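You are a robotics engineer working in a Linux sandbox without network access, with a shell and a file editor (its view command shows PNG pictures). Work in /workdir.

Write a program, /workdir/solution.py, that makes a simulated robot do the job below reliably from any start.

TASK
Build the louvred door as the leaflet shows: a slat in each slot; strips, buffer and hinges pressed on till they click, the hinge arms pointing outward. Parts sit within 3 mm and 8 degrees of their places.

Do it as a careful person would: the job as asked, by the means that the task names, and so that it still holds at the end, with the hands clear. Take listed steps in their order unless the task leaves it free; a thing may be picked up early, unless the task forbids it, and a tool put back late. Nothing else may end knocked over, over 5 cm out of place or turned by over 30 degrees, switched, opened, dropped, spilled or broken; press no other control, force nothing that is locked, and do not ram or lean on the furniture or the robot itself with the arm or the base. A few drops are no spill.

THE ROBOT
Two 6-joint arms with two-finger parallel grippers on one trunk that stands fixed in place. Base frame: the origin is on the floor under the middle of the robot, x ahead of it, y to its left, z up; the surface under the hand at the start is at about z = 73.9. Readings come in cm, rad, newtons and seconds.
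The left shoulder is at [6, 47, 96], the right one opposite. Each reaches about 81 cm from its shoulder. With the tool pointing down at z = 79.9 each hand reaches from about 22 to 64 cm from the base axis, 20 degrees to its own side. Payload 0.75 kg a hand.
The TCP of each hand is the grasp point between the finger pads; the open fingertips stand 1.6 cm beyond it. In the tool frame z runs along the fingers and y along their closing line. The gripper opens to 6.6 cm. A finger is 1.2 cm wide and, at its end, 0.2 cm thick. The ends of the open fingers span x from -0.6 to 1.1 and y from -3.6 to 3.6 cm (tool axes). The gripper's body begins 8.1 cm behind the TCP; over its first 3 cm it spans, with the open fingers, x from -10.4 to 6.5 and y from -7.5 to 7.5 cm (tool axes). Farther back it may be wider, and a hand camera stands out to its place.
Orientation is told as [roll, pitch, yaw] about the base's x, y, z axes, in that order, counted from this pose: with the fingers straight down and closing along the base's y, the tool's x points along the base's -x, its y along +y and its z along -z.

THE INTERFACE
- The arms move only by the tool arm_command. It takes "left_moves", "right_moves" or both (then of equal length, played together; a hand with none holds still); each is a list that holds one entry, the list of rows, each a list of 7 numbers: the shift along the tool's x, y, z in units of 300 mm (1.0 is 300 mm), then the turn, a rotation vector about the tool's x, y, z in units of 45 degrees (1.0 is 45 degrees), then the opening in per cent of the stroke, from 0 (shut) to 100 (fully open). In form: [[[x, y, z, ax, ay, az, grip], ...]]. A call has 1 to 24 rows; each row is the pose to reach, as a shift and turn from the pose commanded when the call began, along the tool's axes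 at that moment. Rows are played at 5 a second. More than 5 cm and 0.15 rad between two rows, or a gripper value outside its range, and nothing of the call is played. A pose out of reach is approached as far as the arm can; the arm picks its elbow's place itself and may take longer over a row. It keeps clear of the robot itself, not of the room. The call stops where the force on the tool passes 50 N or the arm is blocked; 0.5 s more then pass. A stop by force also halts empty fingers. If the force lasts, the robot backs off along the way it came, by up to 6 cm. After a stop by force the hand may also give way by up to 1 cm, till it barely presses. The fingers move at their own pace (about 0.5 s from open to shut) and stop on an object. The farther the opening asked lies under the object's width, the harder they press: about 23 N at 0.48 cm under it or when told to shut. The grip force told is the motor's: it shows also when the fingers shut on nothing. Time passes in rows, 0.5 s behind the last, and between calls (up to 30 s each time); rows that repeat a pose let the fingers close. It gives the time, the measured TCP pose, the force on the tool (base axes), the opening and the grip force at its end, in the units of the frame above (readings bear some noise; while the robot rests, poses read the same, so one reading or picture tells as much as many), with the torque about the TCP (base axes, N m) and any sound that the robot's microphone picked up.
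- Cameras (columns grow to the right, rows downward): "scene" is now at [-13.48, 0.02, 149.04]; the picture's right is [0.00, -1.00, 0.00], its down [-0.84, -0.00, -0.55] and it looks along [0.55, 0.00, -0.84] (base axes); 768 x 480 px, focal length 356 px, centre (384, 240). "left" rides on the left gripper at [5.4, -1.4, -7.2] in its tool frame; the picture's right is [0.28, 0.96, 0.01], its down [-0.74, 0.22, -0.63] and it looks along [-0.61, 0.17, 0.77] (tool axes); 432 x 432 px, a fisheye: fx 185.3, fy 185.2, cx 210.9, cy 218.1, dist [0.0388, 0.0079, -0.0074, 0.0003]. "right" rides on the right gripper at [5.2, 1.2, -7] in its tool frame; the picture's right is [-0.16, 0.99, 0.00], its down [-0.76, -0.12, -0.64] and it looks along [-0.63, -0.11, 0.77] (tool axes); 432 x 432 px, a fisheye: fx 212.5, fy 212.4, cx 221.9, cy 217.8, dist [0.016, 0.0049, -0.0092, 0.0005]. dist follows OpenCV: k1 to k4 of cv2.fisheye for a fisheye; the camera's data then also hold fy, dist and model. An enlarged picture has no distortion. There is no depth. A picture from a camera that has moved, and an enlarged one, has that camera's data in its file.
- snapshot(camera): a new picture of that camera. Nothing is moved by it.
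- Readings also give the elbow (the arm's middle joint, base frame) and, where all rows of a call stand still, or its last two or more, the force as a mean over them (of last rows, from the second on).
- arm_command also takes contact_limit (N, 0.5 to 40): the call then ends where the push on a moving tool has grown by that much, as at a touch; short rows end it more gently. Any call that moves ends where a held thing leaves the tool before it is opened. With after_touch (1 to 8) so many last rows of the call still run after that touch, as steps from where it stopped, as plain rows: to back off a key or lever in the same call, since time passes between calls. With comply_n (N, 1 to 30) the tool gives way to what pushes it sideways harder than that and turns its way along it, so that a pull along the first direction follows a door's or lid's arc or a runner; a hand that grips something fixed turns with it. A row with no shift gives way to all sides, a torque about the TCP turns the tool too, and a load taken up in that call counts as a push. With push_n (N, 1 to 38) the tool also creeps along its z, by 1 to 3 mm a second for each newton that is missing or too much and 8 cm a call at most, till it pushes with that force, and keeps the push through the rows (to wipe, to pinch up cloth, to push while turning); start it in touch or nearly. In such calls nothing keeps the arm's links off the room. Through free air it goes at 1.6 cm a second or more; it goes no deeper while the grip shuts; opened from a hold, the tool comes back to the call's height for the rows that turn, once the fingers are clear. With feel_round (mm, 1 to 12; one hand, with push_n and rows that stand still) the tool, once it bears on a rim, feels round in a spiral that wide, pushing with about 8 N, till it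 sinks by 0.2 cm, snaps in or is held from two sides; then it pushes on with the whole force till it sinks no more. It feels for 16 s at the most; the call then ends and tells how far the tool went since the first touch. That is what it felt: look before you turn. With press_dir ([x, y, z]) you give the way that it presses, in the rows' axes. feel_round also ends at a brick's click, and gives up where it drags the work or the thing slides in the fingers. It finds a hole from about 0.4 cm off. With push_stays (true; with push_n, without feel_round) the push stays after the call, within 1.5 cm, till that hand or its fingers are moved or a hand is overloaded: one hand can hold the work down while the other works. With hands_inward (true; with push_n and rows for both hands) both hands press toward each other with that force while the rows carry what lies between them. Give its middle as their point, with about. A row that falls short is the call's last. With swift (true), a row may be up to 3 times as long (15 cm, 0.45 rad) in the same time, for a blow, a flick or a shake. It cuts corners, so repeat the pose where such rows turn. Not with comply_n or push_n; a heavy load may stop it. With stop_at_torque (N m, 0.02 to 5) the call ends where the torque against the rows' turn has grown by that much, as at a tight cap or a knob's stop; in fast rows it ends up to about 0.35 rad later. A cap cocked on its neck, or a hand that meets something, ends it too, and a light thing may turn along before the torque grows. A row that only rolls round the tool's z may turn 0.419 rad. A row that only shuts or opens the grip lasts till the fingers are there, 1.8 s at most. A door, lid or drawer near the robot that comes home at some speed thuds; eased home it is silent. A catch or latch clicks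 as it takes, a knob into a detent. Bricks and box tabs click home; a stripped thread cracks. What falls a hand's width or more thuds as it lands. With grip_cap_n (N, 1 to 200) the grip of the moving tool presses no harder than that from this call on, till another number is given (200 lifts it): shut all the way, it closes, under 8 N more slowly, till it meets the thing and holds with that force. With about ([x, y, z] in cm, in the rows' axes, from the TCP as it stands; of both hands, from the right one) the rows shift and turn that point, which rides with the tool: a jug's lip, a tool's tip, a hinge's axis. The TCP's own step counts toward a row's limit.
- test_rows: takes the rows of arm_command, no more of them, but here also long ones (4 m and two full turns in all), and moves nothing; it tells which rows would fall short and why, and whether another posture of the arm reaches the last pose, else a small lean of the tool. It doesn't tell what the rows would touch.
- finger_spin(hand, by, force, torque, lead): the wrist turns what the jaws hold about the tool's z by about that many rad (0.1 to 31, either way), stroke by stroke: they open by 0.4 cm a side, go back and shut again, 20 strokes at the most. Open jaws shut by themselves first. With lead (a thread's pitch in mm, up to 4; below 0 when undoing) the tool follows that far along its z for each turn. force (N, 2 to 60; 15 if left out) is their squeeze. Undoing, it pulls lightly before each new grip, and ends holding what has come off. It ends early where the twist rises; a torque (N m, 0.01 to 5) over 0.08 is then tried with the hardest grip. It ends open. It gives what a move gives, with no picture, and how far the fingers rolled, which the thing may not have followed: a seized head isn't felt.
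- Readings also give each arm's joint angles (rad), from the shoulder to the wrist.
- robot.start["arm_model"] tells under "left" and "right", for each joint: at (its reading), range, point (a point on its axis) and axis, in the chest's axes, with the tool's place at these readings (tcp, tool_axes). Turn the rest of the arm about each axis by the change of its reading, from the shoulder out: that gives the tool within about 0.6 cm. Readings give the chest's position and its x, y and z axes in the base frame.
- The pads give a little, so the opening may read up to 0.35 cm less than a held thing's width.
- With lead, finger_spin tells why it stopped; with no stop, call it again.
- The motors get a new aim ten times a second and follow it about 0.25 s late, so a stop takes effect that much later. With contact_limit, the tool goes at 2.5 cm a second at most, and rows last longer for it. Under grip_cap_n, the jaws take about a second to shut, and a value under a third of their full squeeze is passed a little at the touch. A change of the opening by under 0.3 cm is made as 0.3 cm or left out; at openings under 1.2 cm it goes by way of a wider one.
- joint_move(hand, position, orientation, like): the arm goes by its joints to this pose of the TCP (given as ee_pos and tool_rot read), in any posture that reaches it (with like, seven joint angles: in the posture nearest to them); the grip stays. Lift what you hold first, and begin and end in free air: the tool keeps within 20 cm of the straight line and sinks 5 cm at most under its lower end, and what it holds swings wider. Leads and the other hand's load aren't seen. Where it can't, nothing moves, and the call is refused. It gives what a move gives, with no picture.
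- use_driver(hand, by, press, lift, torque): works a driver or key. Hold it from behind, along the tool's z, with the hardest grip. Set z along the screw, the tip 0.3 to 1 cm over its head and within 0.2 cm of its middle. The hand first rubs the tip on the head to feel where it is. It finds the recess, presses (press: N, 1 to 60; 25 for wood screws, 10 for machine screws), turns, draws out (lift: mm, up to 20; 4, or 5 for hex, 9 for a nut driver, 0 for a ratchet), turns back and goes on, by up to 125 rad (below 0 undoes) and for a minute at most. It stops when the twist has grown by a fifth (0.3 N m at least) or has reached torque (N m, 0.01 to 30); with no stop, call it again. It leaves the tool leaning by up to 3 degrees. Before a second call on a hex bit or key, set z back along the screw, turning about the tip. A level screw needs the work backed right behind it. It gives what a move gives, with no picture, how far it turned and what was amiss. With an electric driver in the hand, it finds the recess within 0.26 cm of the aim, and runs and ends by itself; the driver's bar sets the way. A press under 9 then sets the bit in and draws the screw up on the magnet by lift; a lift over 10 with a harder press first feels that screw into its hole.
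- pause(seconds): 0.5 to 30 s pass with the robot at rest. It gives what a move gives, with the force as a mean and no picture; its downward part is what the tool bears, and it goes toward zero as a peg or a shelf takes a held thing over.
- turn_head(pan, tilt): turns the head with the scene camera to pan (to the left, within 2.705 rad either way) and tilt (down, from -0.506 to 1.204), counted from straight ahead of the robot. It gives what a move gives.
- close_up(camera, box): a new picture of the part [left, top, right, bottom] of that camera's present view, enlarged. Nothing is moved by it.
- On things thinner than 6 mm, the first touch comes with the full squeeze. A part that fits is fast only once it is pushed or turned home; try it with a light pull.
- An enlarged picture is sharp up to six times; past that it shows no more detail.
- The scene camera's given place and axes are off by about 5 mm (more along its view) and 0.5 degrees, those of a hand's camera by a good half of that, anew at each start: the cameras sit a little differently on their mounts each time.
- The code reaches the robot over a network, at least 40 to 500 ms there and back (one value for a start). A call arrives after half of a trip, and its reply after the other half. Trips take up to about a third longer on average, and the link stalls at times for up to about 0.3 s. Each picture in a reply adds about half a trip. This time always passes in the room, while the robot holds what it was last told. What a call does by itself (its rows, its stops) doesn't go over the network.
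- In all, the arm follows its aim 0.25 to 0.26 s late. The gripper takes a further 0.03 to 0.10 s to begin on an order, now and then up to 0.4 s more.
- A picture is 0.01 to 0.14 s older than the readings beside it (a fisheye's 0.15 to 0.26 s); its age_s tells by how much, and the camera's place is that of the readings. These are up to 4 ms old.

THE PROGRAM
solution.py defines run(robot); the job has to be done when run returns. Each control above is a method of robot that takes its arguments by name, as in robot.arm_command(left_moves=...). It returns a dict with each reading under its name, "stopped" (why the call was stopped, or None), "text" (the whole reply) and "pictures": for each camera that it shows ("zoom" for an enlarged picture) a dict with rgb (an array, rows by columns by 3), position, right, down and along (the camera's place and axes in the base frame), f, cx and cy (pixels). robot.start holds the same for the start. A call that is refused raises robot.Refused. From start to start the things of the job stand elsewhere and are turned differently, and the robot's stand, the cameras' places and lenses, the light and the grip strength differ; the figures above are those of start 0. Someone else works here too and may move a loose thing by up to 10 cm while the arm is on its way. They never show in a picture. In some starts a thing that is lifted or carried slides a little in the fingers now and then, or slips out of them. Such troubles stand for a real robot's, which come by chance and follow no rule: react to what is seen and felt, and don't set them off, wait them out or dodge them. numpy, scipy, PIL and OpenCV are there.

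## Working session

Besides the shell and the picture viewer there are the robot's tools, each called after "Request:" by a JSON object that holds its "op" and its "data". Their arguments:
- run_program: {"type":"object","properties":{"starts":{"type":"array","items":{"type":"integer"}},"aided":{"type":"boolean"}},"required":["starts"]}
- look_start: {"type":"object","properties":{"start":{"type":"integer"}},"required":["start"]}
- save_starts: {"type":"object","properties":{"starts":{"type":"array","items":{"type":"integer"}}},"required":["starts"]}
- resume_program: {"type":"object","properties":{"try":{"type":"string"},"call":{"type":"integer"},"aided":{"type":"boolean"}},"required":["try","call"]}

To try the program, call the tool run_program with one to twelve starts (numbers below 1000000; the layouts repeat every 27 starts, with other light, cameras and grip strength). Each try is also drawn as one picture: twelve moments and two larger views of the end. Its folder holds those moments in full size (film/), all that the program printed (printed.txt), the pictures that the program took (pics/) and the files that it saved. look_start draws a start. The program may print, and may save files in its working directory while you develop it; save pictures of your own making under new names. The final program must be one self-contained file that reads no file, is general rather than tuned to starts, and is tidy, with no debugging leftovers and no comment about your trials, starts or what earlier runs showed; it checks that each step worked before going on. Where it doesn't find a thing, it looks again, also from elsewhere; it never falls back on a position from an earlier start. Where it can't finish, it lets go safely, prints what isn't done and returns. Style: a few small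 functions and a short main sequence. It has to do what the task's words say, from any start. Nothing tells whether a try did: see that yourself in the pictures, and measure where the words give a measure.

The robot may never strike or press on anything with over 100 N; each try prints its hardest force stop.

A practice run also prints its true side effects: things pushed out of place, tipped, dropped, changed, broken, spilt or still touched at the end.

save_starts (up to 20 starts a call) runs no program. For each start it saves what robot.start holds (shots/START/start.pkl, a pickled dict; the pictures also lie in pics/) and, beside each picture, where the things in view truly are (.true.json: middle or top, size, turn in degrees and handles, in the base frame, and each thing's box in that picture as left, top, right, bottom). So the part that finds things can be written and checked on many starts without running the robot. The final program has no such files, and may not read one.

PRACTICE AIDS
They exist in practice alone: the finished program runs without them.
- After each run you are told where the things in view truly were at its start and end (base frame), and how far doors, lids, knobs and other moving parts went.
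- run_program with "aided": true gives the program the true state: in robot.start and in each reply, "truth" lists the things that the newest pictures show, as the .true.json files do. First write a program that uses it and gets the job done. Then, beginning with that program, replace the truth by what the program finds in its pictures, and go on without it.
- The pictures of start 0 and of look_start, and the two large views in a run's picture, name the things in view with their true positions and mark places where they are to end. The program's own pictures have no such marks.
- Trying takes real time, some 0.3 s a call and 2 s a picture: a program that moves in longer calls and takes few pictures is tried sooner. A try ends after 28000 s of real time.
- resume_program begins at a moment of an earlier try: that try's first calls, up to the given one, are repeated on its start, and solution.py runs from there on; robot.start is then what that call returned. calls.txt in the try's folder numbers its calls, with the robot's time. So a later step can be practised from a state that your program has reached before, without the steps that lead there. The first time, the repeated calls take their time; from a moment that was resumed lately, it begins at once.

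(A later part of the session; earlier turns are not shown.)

Request:
{"op": "run_program", "data": {"starts": [40,41,62,67,84,87,91,93,96,98], "aided": true}}

```text
start 40: the program ran to its end; ended at 1537 s after 997 calls; force stops 0; side effects: none; picture: runs/033_start40/film.png
truly, at the start (base frame, cm): door frame middle [38.7, -9.8, 76.4], turned -87.0 degrees; louvre slat middle [31.3, 36.5, 76.6], turned 101.0 degrees; louvre slat middle [31.8, 33.5, 76.6], turned 101.0 degrees; louvre slat middle [32.4, 30.4, 76.6], turned 101.0 degrees; louvre slat middle [33.0, 27.4, 76.6], turned 101.0 degrees; louvre slat middle [33.6, 24.3, 76.6], turned 101.0 degrees; louvre slat middle [34.2, 21.3, 76.6], turned 101.0 degrees; louvre slat middle [34.8, 18.2, 76.6], turned 101.0 degrees; louvre slat middle [35.4, 15.2, 76.6], turned 101.0 degrees; cover strip middle [39.7, -32.3, 74.9], turned 10.0 degrees; cover strip middle [42.1, -40.1, 74.9], turned 8.0 degrees; door hinge middle [49.0, -55.9, 76.2], turned 4.0 degrees; door hinge middle [67.9, -34.6, 76.2], turned -106.0 degrees; door buffer middle [70.5, -27.2, 74.9], turned -73.0 degrees; slat rack middle [33.3, 25.8, 75.1], turned -79.0 degrees; hinge holder middle [41.7, -47.6, 75.0], turned -86.0 degrees
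truly, at the end (base frame, cm): door frame middle [39.2, -9.6, 76.4], turned -87.0 degrees; louvre slat middle [38.6, 1.3, 75.9], turned 93.0 degrees; louvre slat middle [38.8, -1.8, 75.9], turned 93.0 degrees; louvre slat middle [38.9, -5.0, 75.9], turned 93.0 degrees; louvre slat middle [39.0, -8.1, 75.9], turned 93.0 degrees; louvre slat middle [39.2, -11.2, 75.9], turned 93.0 degrees; louvre slat middle [39.4, -14.3, 75.9], turned 93.0 degrees; louvre slat middle [39.6, -17.4, 75.9], turned 93.0 degrees; louvre slat middle [39.8, -20.5, 75.9], turned 93.0 degrees; cover strip middle [31.1, -10.0, 78.4], turned 93.0 degrees; cover strip middle [47.3, -9.2, 78.4], turned -87.0 degrees; door hinge middle [52.1, -19.8, 78.6], turned -88.0 degrees; door hinge middle [51.1, 1.9, 78.6], turned -87.0 degrees; door buffer middle [28.6, -10.1, 78.0], turned 37.0 degrees; corner post middle [26.6, 69.0, 81.8], turned -79.0 degrees; corner post middle [32.6, 70.1, 81.8], turned -79.0 degrees
The door is built.
real 1493 cpu 162

start 41: the program ran to its end; ended at 1355 s after 916 calls; force stops 0; side effects: none; picture: runs/033_start41/film.png
truly, at the start (base frame, cm): door frame middle [40.7, 7.0, 77.1], turned 174.0 degrees; louvre slat middle [49.5, 44.6, 77.3], turned 85.0 degrees; louvre slat middle [49.2, 41.4, 77.3], turned 85.0 degrees; louvre slat middle [48.9, 38.2, 77.3], turned 85.0 degrees; louvre slat middle [48.6, 35.1, 77.3], turned 85.0 degrees; louvre slat middle [48.3, 31.9, 77.3], turned 85.0 degrees; louvre slat middle [48.0, 28.8, 77.3], turned 85.0 degrees; louvre slat middle [47.7, 25.6, 77.3], turned 85.0 degrees; louvre slat middle [47.5, 22.4, 77.3], turned 85.0 degrees; cover strip middle [62.1, -9.9, 75.6], turned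 85.0 degrees; cover strip middle [41.1, -18.7, 75.6], turned -18.0 degrees; door hinge middle [60.1, -32.8, 76.9], turned -94.0 degrees; door hinge middle [63.6, -42.0, 76.9], turned -54.0 degrees; door buffer middle [28.2, -24.3, 75.6], turned -56.0 degrees; slat rack middle [48.5, 33.5, 75.8], turned -95.0 degrees; hinge holder middle [40.7, -33.9, 75.6], turned 84.0 degrees
truly, at the end (base frame, cm): door frame middle [43.4, 6.2, 77.1], turned 173.0 degrees; louvre slat middle [54.3, 4.8, 76.6], turned 173.0 degrees; louvre slat middle [51.2, 5.3, 76.6], turned 173.0 degrees; louvre slat middle [48.1, 5.7, 76.6], turned 173.0 degrees; louvre slat middle [44.9, 6.0, 76.6], turned 173.0 degrees; louvre slat middle [41.7, 6.3, 76.6], turned 173.0 degrees; louvre slat middle [38.6, 6.6, 76.6], turned 173.0 degrees; louvre slat middle [35.4, 7.0, 76.6], turned 173.0 degrees; louvre slat middle [32.3, 7.5, 76.6], turned 173.0 degrees; cover strip middle [44.3, 14.4, 79.2], turned 173.0 degrees; cover strip middle [42.4, -2.0, 79.2], turned -7.0 degrees; door hinge middle [52.9, -7.7, 79.3], turned 174.0 degrees; door hinge middle [30.9, -5.1, 79.3], turned 174.0 degrees; door buffer middle [44.6, 17.0, 78.7], turned 13.0 degrees; plinth clip middle [40.8, -70.8, 76.9], turned -96.0 degrees; hinge holder middle [40.7, -33.9, 75.6], turned 84.0 degrees
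579 F strip is not where it should be
The door is built.
real 1328 cpu 154

start 62: the program ran to its end; ended at 1715 s after 1051 calls; force stops 0; side effects: none; picture: runs/033_start62/film.png
truly, at the start (base frame, cm): door frame middle [41.6, -1.0, 76.3], turned -91.0 degrees; louvre slat middle [54.0, 43.2, 76.5], turned -164.0 degrees; louvre slat middle [54.8, 40.4, 76.5], turned -164.0 degrees; louvre slat middle [55.5, 37.7, 76.5], turned -164.0 degrees; louvre slat middle [56.2, 35.0, 76.5], turned -164.0 degrees; louvre slat middle [57.0, 32.3, 76.5], turned -164.0 degrees; louvre slat middle [56.3, 29.2, 76.5], turned -165.0 degrees; louvre slat middle [58.5, 26.9, 76.5], turned -164.0 degrees; louvre slat middle [59.2, 24.2, 76.5], turned -164.0 degrees; cover strip middle [60.2, -19.3, 75.0], turned -87.0 degrees; cover strip middle [42.0, -28.6, 75.0], turned 178.0 degrees; door hinge middle [47.2, -42.7, 76.1], turned 45.0 degrees; door hinge middle [43.1, -42.9, 75.6], turned -77.0 degrees; door buffer middle [52.2, -24.6, 75.0], turned -154.0 degrees; corner post middle [43.1, 83.6, 82.5], turned -108.0 degrees; corner post middle [49.3, 81.6, 82.5], turned -108.0 degrees
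truly, at the end (base frame, cm): door frame middle [37.2, 5.6, 76.3], turned -90.0 degrees; louvre slat middle [37.2, 15.4, 75.9], turned -90.0 degrees; louvre slat middle [37.3, 12.6, 75.9], turned -90.0 degrees; louvre slat middle [37.2, 9.7, 75.9], turned -90.0 degrees; louvre slat middle [37.2, 6.9, 75.9], turned 90.0 degrees; louvre slat middle [37.2, 4.1, 75.9], turned 90.0 degrees; louvre slat middle [37.2, 1.3, 75.9], turned 90.0 degrees; louvre slat middle [37.1, -1.5, 75.9], turned 90.0 degrees; louvre slat middle [37.1, -4.3, 75.9], turned 90.0 degrees; cover strip middle [29.9, 5.6, 78.2], turned -90.0 degrees; cover strip middle [44.5, 5.5, 78.2], turned 90.0 degrees; door hinge middle [48.3, -4.3, 78.3], turned -90.0 degrees; door hinge middle [48.5, 15.3, 78.3], turned -91.0 degrees; door buffer middle [27.6, 5.7, 77.7], turned 117.0 degrees; plinth clip middle [39.7, -73.7, 76.3], turned -97.0 degrees; hinge holder middle [44.3, -37.9, 75.0], turned -90.0 degrees
106 F frame is not where it should be
576 F slat is not where it should be
The door is built.
real 1755 cpu 239

start 67: the program ran to its end; ended at 1710 s after 1188 calls; force stops 0; side effects: none; picture: runs/033_start67/film.png
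truly, at the start (base frame, cm): door frame middle [39.4, -11.1, 76.4], turned -89.0 degrees; louvre slat middle [31.3, 36.5, 76.6], turned 101.0 degrees; louvre slat middle [31.8, 33.5, 76.6], turned 101.0 degrees; louvre slat middle [32.4, 30.4, 76.6], turned 101.0 degrees; louvre slat middle [33.0, 27.4, 76.6], turned 101.0 degrees; louvre slat middle [33.6, 24.3, 76.6], turned 101.0 degrees; louvre slat middle [34.2, 21.3, 76.6], turned 101.0 degrees; louvre slat middle [34.8, 18.2, 76.6], turned 101.0 degrees; louvre slat middle [35.4, 15.2, 76.6], turned 101.0 degrees; cover strip middle [40.8, -34.2, 74.9], turned 11.0 degrees; cover strip middle [42.1, -40.1, 74.9], turned 8.0 degrees; door hinge middle [49.0, -55.9, 76.2], turned 4.0 degrees; door hinge middle [67.9, -34.6, 76.2], turned -106.0 degrees; door buffer middle [70.5, -27.2, 74.9], turned -73.0 degrees; slat rack middle [33.3, 25.8, 75.1], turned -79.0 degrees; hinge holder middle [41.7, -47.6, 75.0], turned -86.0 degrees
truly, at the end (base frame, cm): door frame middle [39.9, -10.9, 76.4], turned -89.0 degrees; louvre slat middle [39.6, 0.0, 75.9], turned 91.0 degrees; louvre slat middle [39.7, -3.1, 75.9], turned 91.0 degrees; louvre slat middle [39.8, -6.2, 75.9], turned 91.0 degrees; louvre slat middle [39.8, -9.3, 75.9], turned 91.0 degrees; louvre slat middle [40.0, -12.5, 75.9], turned 91.0 degrees; louvre slat middle [40.0, -15.6, 75.9], turned 91.0 degrees; louvre slat middle [40.1, -18.7, 75.9], turned 91.0 degrees; louvre slat middle [40.2, -21.8, 75.9], turned 91.0 degrees; cover strip middle [48.0, -10.7, 78.4], turned -89.0 degrees; cover strip middle [31.8, -11.0, 78.4], turned 91.0 degrees; door hinge middle [52.5, -21.5, 78.6], turned -89.0 degrees; door hinge middle [52.1,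 0.3, 78.6], turned -89.0 degrees; door buffer middle [29.2, -11.1, 78.0], turned -113.0 degrees; corner post middle [26.6, 69.0, 81.8], turned -79.0 degrees; corner post middle [32.6, 70.1, 81.8], turned -79.0 degrees
The door is built.
real 1829 cpu 245

start 84: the program ran to its end; ended at 1767 s after 1167 calls; force stops 0; side effects: none; picture: runs/033_start84/film.png
truly, at the start (base frame, cm): door frame middle [38.6, 0.6, 77.0], turned -16.0 degrees; louvre slat middle [36.1, 35.6, 77.2], turned 81.0 degrees; louvre slat middle [37.4, 33.1, 77.2], turned 81.0 degrees; louvre slat middle [38.7, 30.6, 77.2], turned 81.0 degrees; louvre slat middle [39.9, 28.1, 77.2], turned 81.0 degrees; louvre slat middle [41.2, 25.6, 77.2], turned 81.0 degrees; louvre slat middle [42.4, 23.1, 77.2], turned 81.0 degrees; louvre slat middle [43.7, 20.5, 77.2], turned 81.0 degrees; louvre slat middle [45.0, 18.0, 77.2], turned 81.0 degrees; cover strip middle [32.3, -19.9, 75.7], turned -10.0 degrees; cover strip middle [32.1, -27.4, 75.7], turned -21.0 degrees; door hinge middle [39.4, -45.4, 76.9], turned -50.0 degrees; door hinge middle [49.0, -40.9, 76.9], turned -166.0 degrees; door buffer middle [35.4, -15.2, 75.7], turned -98.0 degrees; hinge holder middle [29.0, -37.2, 75.7], turned -99.0 degrees; slat rack middle [40.5, 26.8, 75.9], turned -63.0 degrees
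truly, at the end (base frame, cm): door frame middle [39.6, -2.1, 77.0], turned -28.0 degrees; louvre slat middle [30.9, 2.4, 76.6], turned 152.0 degrees; louvre slat middle [33.4, 1.2, 76.6], turned 152.0 degrees; louvre slat middle [35.9, -0.1, 76.6], turned 152.0 degrees; louvre slat middle [38.3, -1.6, 76.6], turned 152.0 degrees; louvre slat middle [40.8, -2.9, 76.6], turned 152.0 degrees; louvre slat middle [43.3, -4.2, 76.6], turned 152.0 degrees; louvre slat middle [45.8, -5.4, 76.6], turned 152.0 degrees; louvre slat middle [48.3, -6.7, 76.6], turned 152.0 degrees; cover strip middle [36.2, -8.6, 78.9], turned 152.0 degrees; cover strip middle [43.0, 4.3, 78.9], turned -28.0 degrees; door hinge middle [53.5, 3.2, 79.0], turned -28.0 degrees; door hinge middle [36.1, 12.3, 79.0], turned -28.0 degrees; door buffer middle [35.1, -10.7, 78.5], turned -74.0 degrees; hinge holder middle [29.0, -37.2, 75.7], turned -99.0 degrees; plinth clip middle [27.4, -74.3, 77.0], turned -99.0 degrees
1090 F buffer is not where it should be
The door is built.
real 1780 cpu 188

start 87: the program ran to its end; ended at 1920 s after 1090 calls; force stops 0; side effects: none; picture: runs/033_start87/film.png
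truly, at the start (base frame, cm): door frame middle [38.4, -6.8, 76.6], turned -80.0 degrees; louvre slat middle [37.8, 40.9, 76.8], turned 101.0 degrees; louvre slat middle [38.4, 37.8, 76.8], turned 101.0 degrees; louvre slat middle [39.0, 34.7, 76.8], turned 101.0 degrees; louvre slat middle [39.6, 31.6, 76.8], turned 101.0 degrees; louvre slat middle [40.3, 28.5, 76.8], turned 101.0 degrees; louvre slat middle [40.9, 25.4, 76.8], turned 101.0 degrees; louvre slat middle [41.5, 22.3, 76.8], turned 101.0 degrees; louvre slat middle [42.1, 19.1, 76.8], turned 101.0 degrees; cover strip middle [50.4, -27.2, 75.2], turned 10.0 degrees; cover strip middle [50.6, -48.6, 75.2], turned 11.0 degrees; door hinge middle [64.8, -35.3, 75.8], turned 4.0 degrees; door hinge middle [66.8, -29.3, 76.5], turned 77.0 degrees; door buffer middle [53.3, -32.9, 75.1], turned -57.0 degrees; hinge holder middle [48.7, -41.7, 75.2], turned -78.0 degrees; slat rack middle [39.9, 30.0, 75.4], turned -79.0 degrees
truly, at the end (base frame, cm): door frame middle [39.0, -6.4, 76.6], turned -79.0 degrees; louvre slat middle [37.0, 4.5, 76.2], turned 101.0 degrees; louvre slat middle [37.5, 1.4, 76.2], turned 101.0 degrees; louvre slat middle [38.1, -1.8, 76.2], turned 101.0 degrees; louvre slat middle [38.7, -4.9, 76.2], turned 101.0 degrees; louvre slat middle [39.3, -8.0, 76.2], turned 101.0 degrees; louvre slat middle [39.9, -11.1, 76.2], turned 101.0 degrees; louvre slat middle [40.5, -14.2, 76.2], turned 101.0 degrees; louvre slat middle [41.2, -17.3, 76.2], turned 101.0 degrees; cover strip middle [30.9, -8.0, 78.8], turned 101.0 degrees; cover strip middle [47.1, -4.8, 78.8], turned -79.0 degrees; door hinge middle [49.3, 6.9, 78.9], turned -79.0 degrees; door hinge middle [53.5,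 -14.9, 78.9], turned -79.0 degrees; door buffer middle [28.3, -8.5, 78.3], turned -69.0 degrees; corner post middle [19.5, 71.1, 81.5], turned -66.0 degrees; cupboard top middle [24.9, 59.4, 77.5], turned -165.0 degrees
919 F thing is in the right hand's way
The door is built.
real 1848 cpu 185

start 91: the program ran to its end; ended at 1817 s after 896 calls; force stops 0; side effects: none; picture: runs/033_start91/film.png
truly, at the start (base frame, cm): door frame middle [42.2, 2.1, 76.5], turned -88.0 degrees; louvre slat middle [36.7, 46.5, 76.7], turned 167.0 degrees; louvre slat middle [37.2, 43.2, 76.7], turned 168.0 degrees; louvre slat middle [36.6, 40.1, 76.7], turned 168.0 degrees; louvre slat middle [35.9, 37.0, 76.7], turned 168.0 degrees; louvre slat middle [35.2, 34.0, 76.7], turned 168.0 degrees; louvre slat middle [34.5, 30.9, 76.7], turned 168.0 degrees; louvre slat middle [33.8, 27.9, 76.7], turned 168.0 degrees; louvre slat middle [33.1, 24.8, 76.7], turned 168.0 degrees; cover strip middle [49.7, -22.8, 75.0], turned -177.0 degrees; cover strip middle [47.9, -28.3, 75.0], turned 10.0 degrees; door hinge middle [66.8, -39.1, 76.3], turned -117.0 degrees; door hinge middle [28.0, -23.5, 76.3], turned 104.0 degrees; door buffer middle [59.0, -3.7, 75.0], turned -94.0 degrees; slat rack middle [35.5, 35.5, 75.2], turned -103.0 degrees; hinge holder middle [44.0, -39.3, 77.8], turned 102.0 degrees
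truly, at the end (base frame, cm): door frame middle [42.2, 2.1, 76.5], turned -88.0 degrees; louvre slat middle [41.8, 13.0, 76.1], turned 92.0 degrees; louvre slat middle [42.0, 9.9, 76.1], turned 92.0 degrees; louvre slat middle [42.0, 6.7, 76.1], turned 92.0 degrees; louvre slat middle [42.2, 3.6, 76.1], turned 92.0 degrees; louvre slat middle [42.2, 0.5, 76.1], turned 92.0 degrees; louvre slat middle [42.5, -2.6, 76.1], turned 92.0 degrees; louvre slat middle [42.5, -5.8, 76.1], turned 92.0 degrees; louvre slat middle [42.7, -8.9, 76.1], turned 92.0 degrees; cover strip middle [49.7, -22.8, 75.0], turned -177.0 degrees; cover strip middle [47.9, -28.3, 75.0], turned 10.0 degrees; door hinge middle [66.8, -39.1, 76.3], turned -117.0 degrees; door hinge middle [28.0, -23.5, 76.3], turned 104.0 degrees; door buffer middle [59.0, -3.7, 75.0], turned -94.0 degrees; cupboard top middle [34.9, 65.9, 77.4], turned -175.0 degrees; board rest middle [34.8, 61.6, 74.8], turned -83.0 degrees
Stopped: a strip is nowhere to be seen.
Not done: 2 x strip, 2 x hinge, 1 x buffer
real 1876 cpu 428

start 93: the program ran to its end; ended at 1812 s after 1154 calls; force stops 1, the hardest at 50 N; side effects: none; picture: runs/033_start93/film.png
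truly, at the start (base frame, cm): door frame middle [48.0, 3.8, 76.6], turned 178.0 degrees; louvre slat middle [48.6, 50.4, 76.8], turned 97.0 degrees; louvre slat middle [48.6, 47.2, 76.8], turned 97.0 degrees; louvre slat middle [48.5, 44.0, 76.8], turned 97.0 degrees; louvre slat middle [48.5, 40.8, 76.8], turned 97.0 degrees; louvre slat middle [48.5, 37.6, 76.8], turned 97.0 degrees; louvre slat middle [48.4, 34.5, 76.8], turned 97.0 degrees; louvre slat middle [48.4, 31.3, 76.8], turned 97.0 degrees; louvre slat middle [48.3, 28.1, 76.8], turned 97.0 degrees; cover strip middle [70.3, -20.3, 75.1], turned 89.0 degrees; cover strip middle [51.0, -23.4, 75.1], turned 3.0 degrees; door hinge middle [34.7, -30.1, 75.8], turned 13.0 degrees; door hinge middle [44.8, -42.6, 76.5], turned -1.0 degrees; door buffer middle [54.3, -16.1, 75.1], turned -109.0 degrees; hinge holder middle [52.0, -33.7, 75.2], turned -83.0 degrees; slat rack middle [48.5, 39.2, 75.3], turned -91.0 degrees
truly, at the end (base frame, cm): door frame middle [48.3, 3.8, 76.6], turned 178.0 degrees; louvre slat middle [59.3, 3.4, 76.2], turned 178.0 degrees; louvre slat middle [56.2, 3.5, 76.2], turned 178.0 degrees; louvre slat middle [53.0, 3.5, 76.2], turned 178.0 degrees; louvre slat middle [49.8, 3.8, 76.2], turned 178.0 degrees; louvre slat middle [46.6, 3.9, 76.2], turned 178.0 degrees; louvre slat middle [43.4, 3.9, 76.2], turned 178.0 degrees; louvre slat middle [40.3, 4.1, 76.2], turned 178.0 degrees; louvre slat middle [37.1, 4.1, 76.2], turned 178.0 degrees; cover strip middle [48.0, -4.5, 78.7], turned -2.0 degrees; cover strip middle [48.5, 12.0, 78.7], turned 178.0 degrees; door hinge middle [59.0, -9.2, 78.9], turned 178.0 degrees; door hinge middle [36.8, -8.6, 78.9], turned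 179.0 degrees; door buffer middle [48.6, 14.7, 78.3], turned -40.0 degrees; cupboard top middle [39.2, 67.5, 77.5], turned -177.0 degrees; board rest middle [40.1, 64.2, 75.0], turned -84.0 degrees
541 F right arm stopped: stopped in row 8 (rig
655 F right arm stopped: stopped in row 3 (rig
808 F strip does not go in
896 F thing is in the right hand's way
The door is built.
real 1787 cpu 219

start 96: the program ran to its end; ended at 1824 s after 1180 calls; force stops 0; side effects: none; picture: runs/033_start96/film.png
truly, at the start (base frame, cm): door frame middle [43.6, 1.0, 75.2], turned -172.0 degrees; louvre slat middle [48.1, 45.5, 75.4], turned 0.0 degrees; louvre slat middle [48.1, 42.6, 75.4], turned 0.0 degrees; louvre slat middle [48.1, 39.7, 75.4], turned 0.0 degrees; louvre slat middle [48.1, 36.8, 75.4], turned 0.0 degrees; louvre slat middle [48.1, 33.9, 75.4], turned 0.0 degrees; louvre slat middle [48.1, 31.0, 75.4], turned 0.0 degrees; louvre slat middle [48.1, 28.1, 75.4], turned 0.0 degrees; louvre slat middle [48.2, 25.2, 75.4], turned 0.0 degrees; cover strip middle [43.2, -19.3, 73.8], turned 5.0 degrees; cover strip middle [48.7, -26.2, 73.8], turned 3.0 degrees; door hinge middle [25.8, -35.0, 74.3], turned 45.0 degrees; door hinge middle [41.1, -44.1, 75.0], turned 121.0 degrees; door buffer middle [60.6, -35.0, 73.8], turned -119.0 degrees; slat rack middle [48.1, 35.3, 74.0], turned -90.0 degrees; hinge holder middle [42.9, -33.6, 73.9], turned -93.0 degrees
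truly, at the end (base frame, cm): door frame middle [44.1, 0.8, 75.2], turned -138.0 degrees; louvre slat middle [51.7, 7.4, 74.8], turned -138.0 degrees; louvre slat middle [49.5, 5.6, 74.8], turned -138.0 degrees; louvre slat middle [47.3, 3.7, 74.8], turned -138.0 degrees; louvre slat middle [45.2, 1.7, 74.8], turned -138.0 degrees; louvre slat middle [43.0, -0.1, 74.8], turned -138.0 degrees; louvre slat middle [40.9, -2.1, 74.8], turned -138.0 degrees; louvre slat middle [38.7, -4.0, 74.8], turned -138.0 degrees; louvre slat middle [36.5, -5.9, 74.8], turned -138.0 degrees; cover strip middle [39.1, 6.4, 77.1], turned 42.0 degrees; cover strip middle [49.1, -4.8, 77.1], turned -138.0 degrees; door hinge middle [59.3, -1.1, 77.3], turned -138.0 degrees; door hinge middle [44.2, -14.5, 77.3], turned -138.0 degrees; door buffer middle [37.5, 8.2, 76.7], turned 166.0 degrees; plinth clip middle [41.2, -71.5, 75.2], turned -96.0 degrees
781 F and can press the hinge
827 F hinge is not between the right fingers
894 F hinge is not where it should be
The door is built.
real 2083 cpu 413

start 98: the program ran to its end; ended at 1808 s after 1140 calls; force stops 0; side effects: none; picture: runs/033_start98/film.png
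truly, at the start (base frame, cm): door frame middle [44.2, 2.8, 75.5], turned -96.0 degrees; louvre slat middle [42.3, 47.5, 75.7], turned 157.0 degrees; louvre slat middle [41.5, 44.6, 75.7], turned 157.0 degrees; louvre slat middle [40.4, 42.0, 75.7], turned 157.0 degrees; louvre slat middle [39.3, 39.3, 75.7], turned 157.0 degrees; louvre slat middle [38.1, 36.7, 75.7], turned 157.0 degrees; louvre slat middle [37.0, 34.0, 75.7], turned 157.0 degrees; louvre slat middle [35.8, 31.3, 75.7], turned 157.0 degrees; louvre slat middle [34.7, 28.7, 75.7], turned 157.0 degrees; cover strip middle [41.1, -18.5, 74.2], turned 1.0 degrees; cover strip middle [39.5, -22.4, 74.2], turned -178.0 degrees; door hinge middle [35.5, -40.5, 75.4], turned -120.0 degrees; door hinge middle [66.5, -31.3, 75.4], turned 41.0 degrees; door buffer middle [57.8, -13.6, 74.3], turned -163.0 degrees; hinge holder middle [38.4, -31.9, 74.2], turned -95.0 degrees; slat rack middle [38.7, 38.0, 74.4], turned -113.0 degrees
truly, at the end (base frame, cm): door frame middle [41.8, 5.4, 75.5], turned -83.0 degrees; louvre slat middle [40.6, 15.4, 75.2], turned 97.0 degrees; louvre slat middle [40.9, 12.6, 75.2], turned 97.0 degrees; louvre slat middle [41.3, 9.7, 75.2], turned 97.0 degrees; louvre slat middle [41.6, 6.8, 75.2], turned 97.0 degrees; louvre slat middle [42.0, 3.9, 75.2], turned 97.0 degrees; louvre slat middle [42.3, 1.1, 75.2], turned 97.0 degrees; louvre slat middle [42.6, -1.8, 75.2], turned 97.0 degrees; louvre slat middle [43.0, -4.7, 75.2], turned 97.0 degrees; cover strip middle [34.3, 4.5, 77.5], turned 97.0 degrees; cover strip middle [49.3, 6.3, 77.5], turned -83.0 degrees; door hinge middle [54.5, -3.3, 77.6], turned -84.0 degrees; door hinge middle [52.1, 16.8, 77.6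], turned -82.0 degrees; door buffer middle [31.9, 4.3, 77.0], turned 46.0 degrees; plinth clip middle [39.4, -68.6, 75.7], turned -95.0 degrees; slat rack middle [38.7, 37.9, 74.4], turned -113.0 degrees
779 F strip is not where it should be
The door is built.
real 1868 cpu 250
```

```bash
cd /workdir && wc -l src/*.py && ls runs | tail -30
```

```text
   87 src/a_geom.py
  335 src/b_vision.py
   98 src/c_shapes.py
  171 src/d_arm.py
  253 src/e_cell.py
  165 src/f_plan.py
  360 src/g_find.py
  404 src/h_skills.py
   67 src/z_main.py
 1940 total
028_start35
028_start36
028_start37
028_start39
028_start41
028_start44
028_start45
029_start28
030_start45
031_start27
031_start30
031_start31
031_start32
031_start34
031_start38
032_start32
032_start40
032_start42
032_start43
032_start46
033_start40
033_start41
033_start62
033_start67
033_start84
033_start87
033_start91
033_start93
033_start96
033_start98
```

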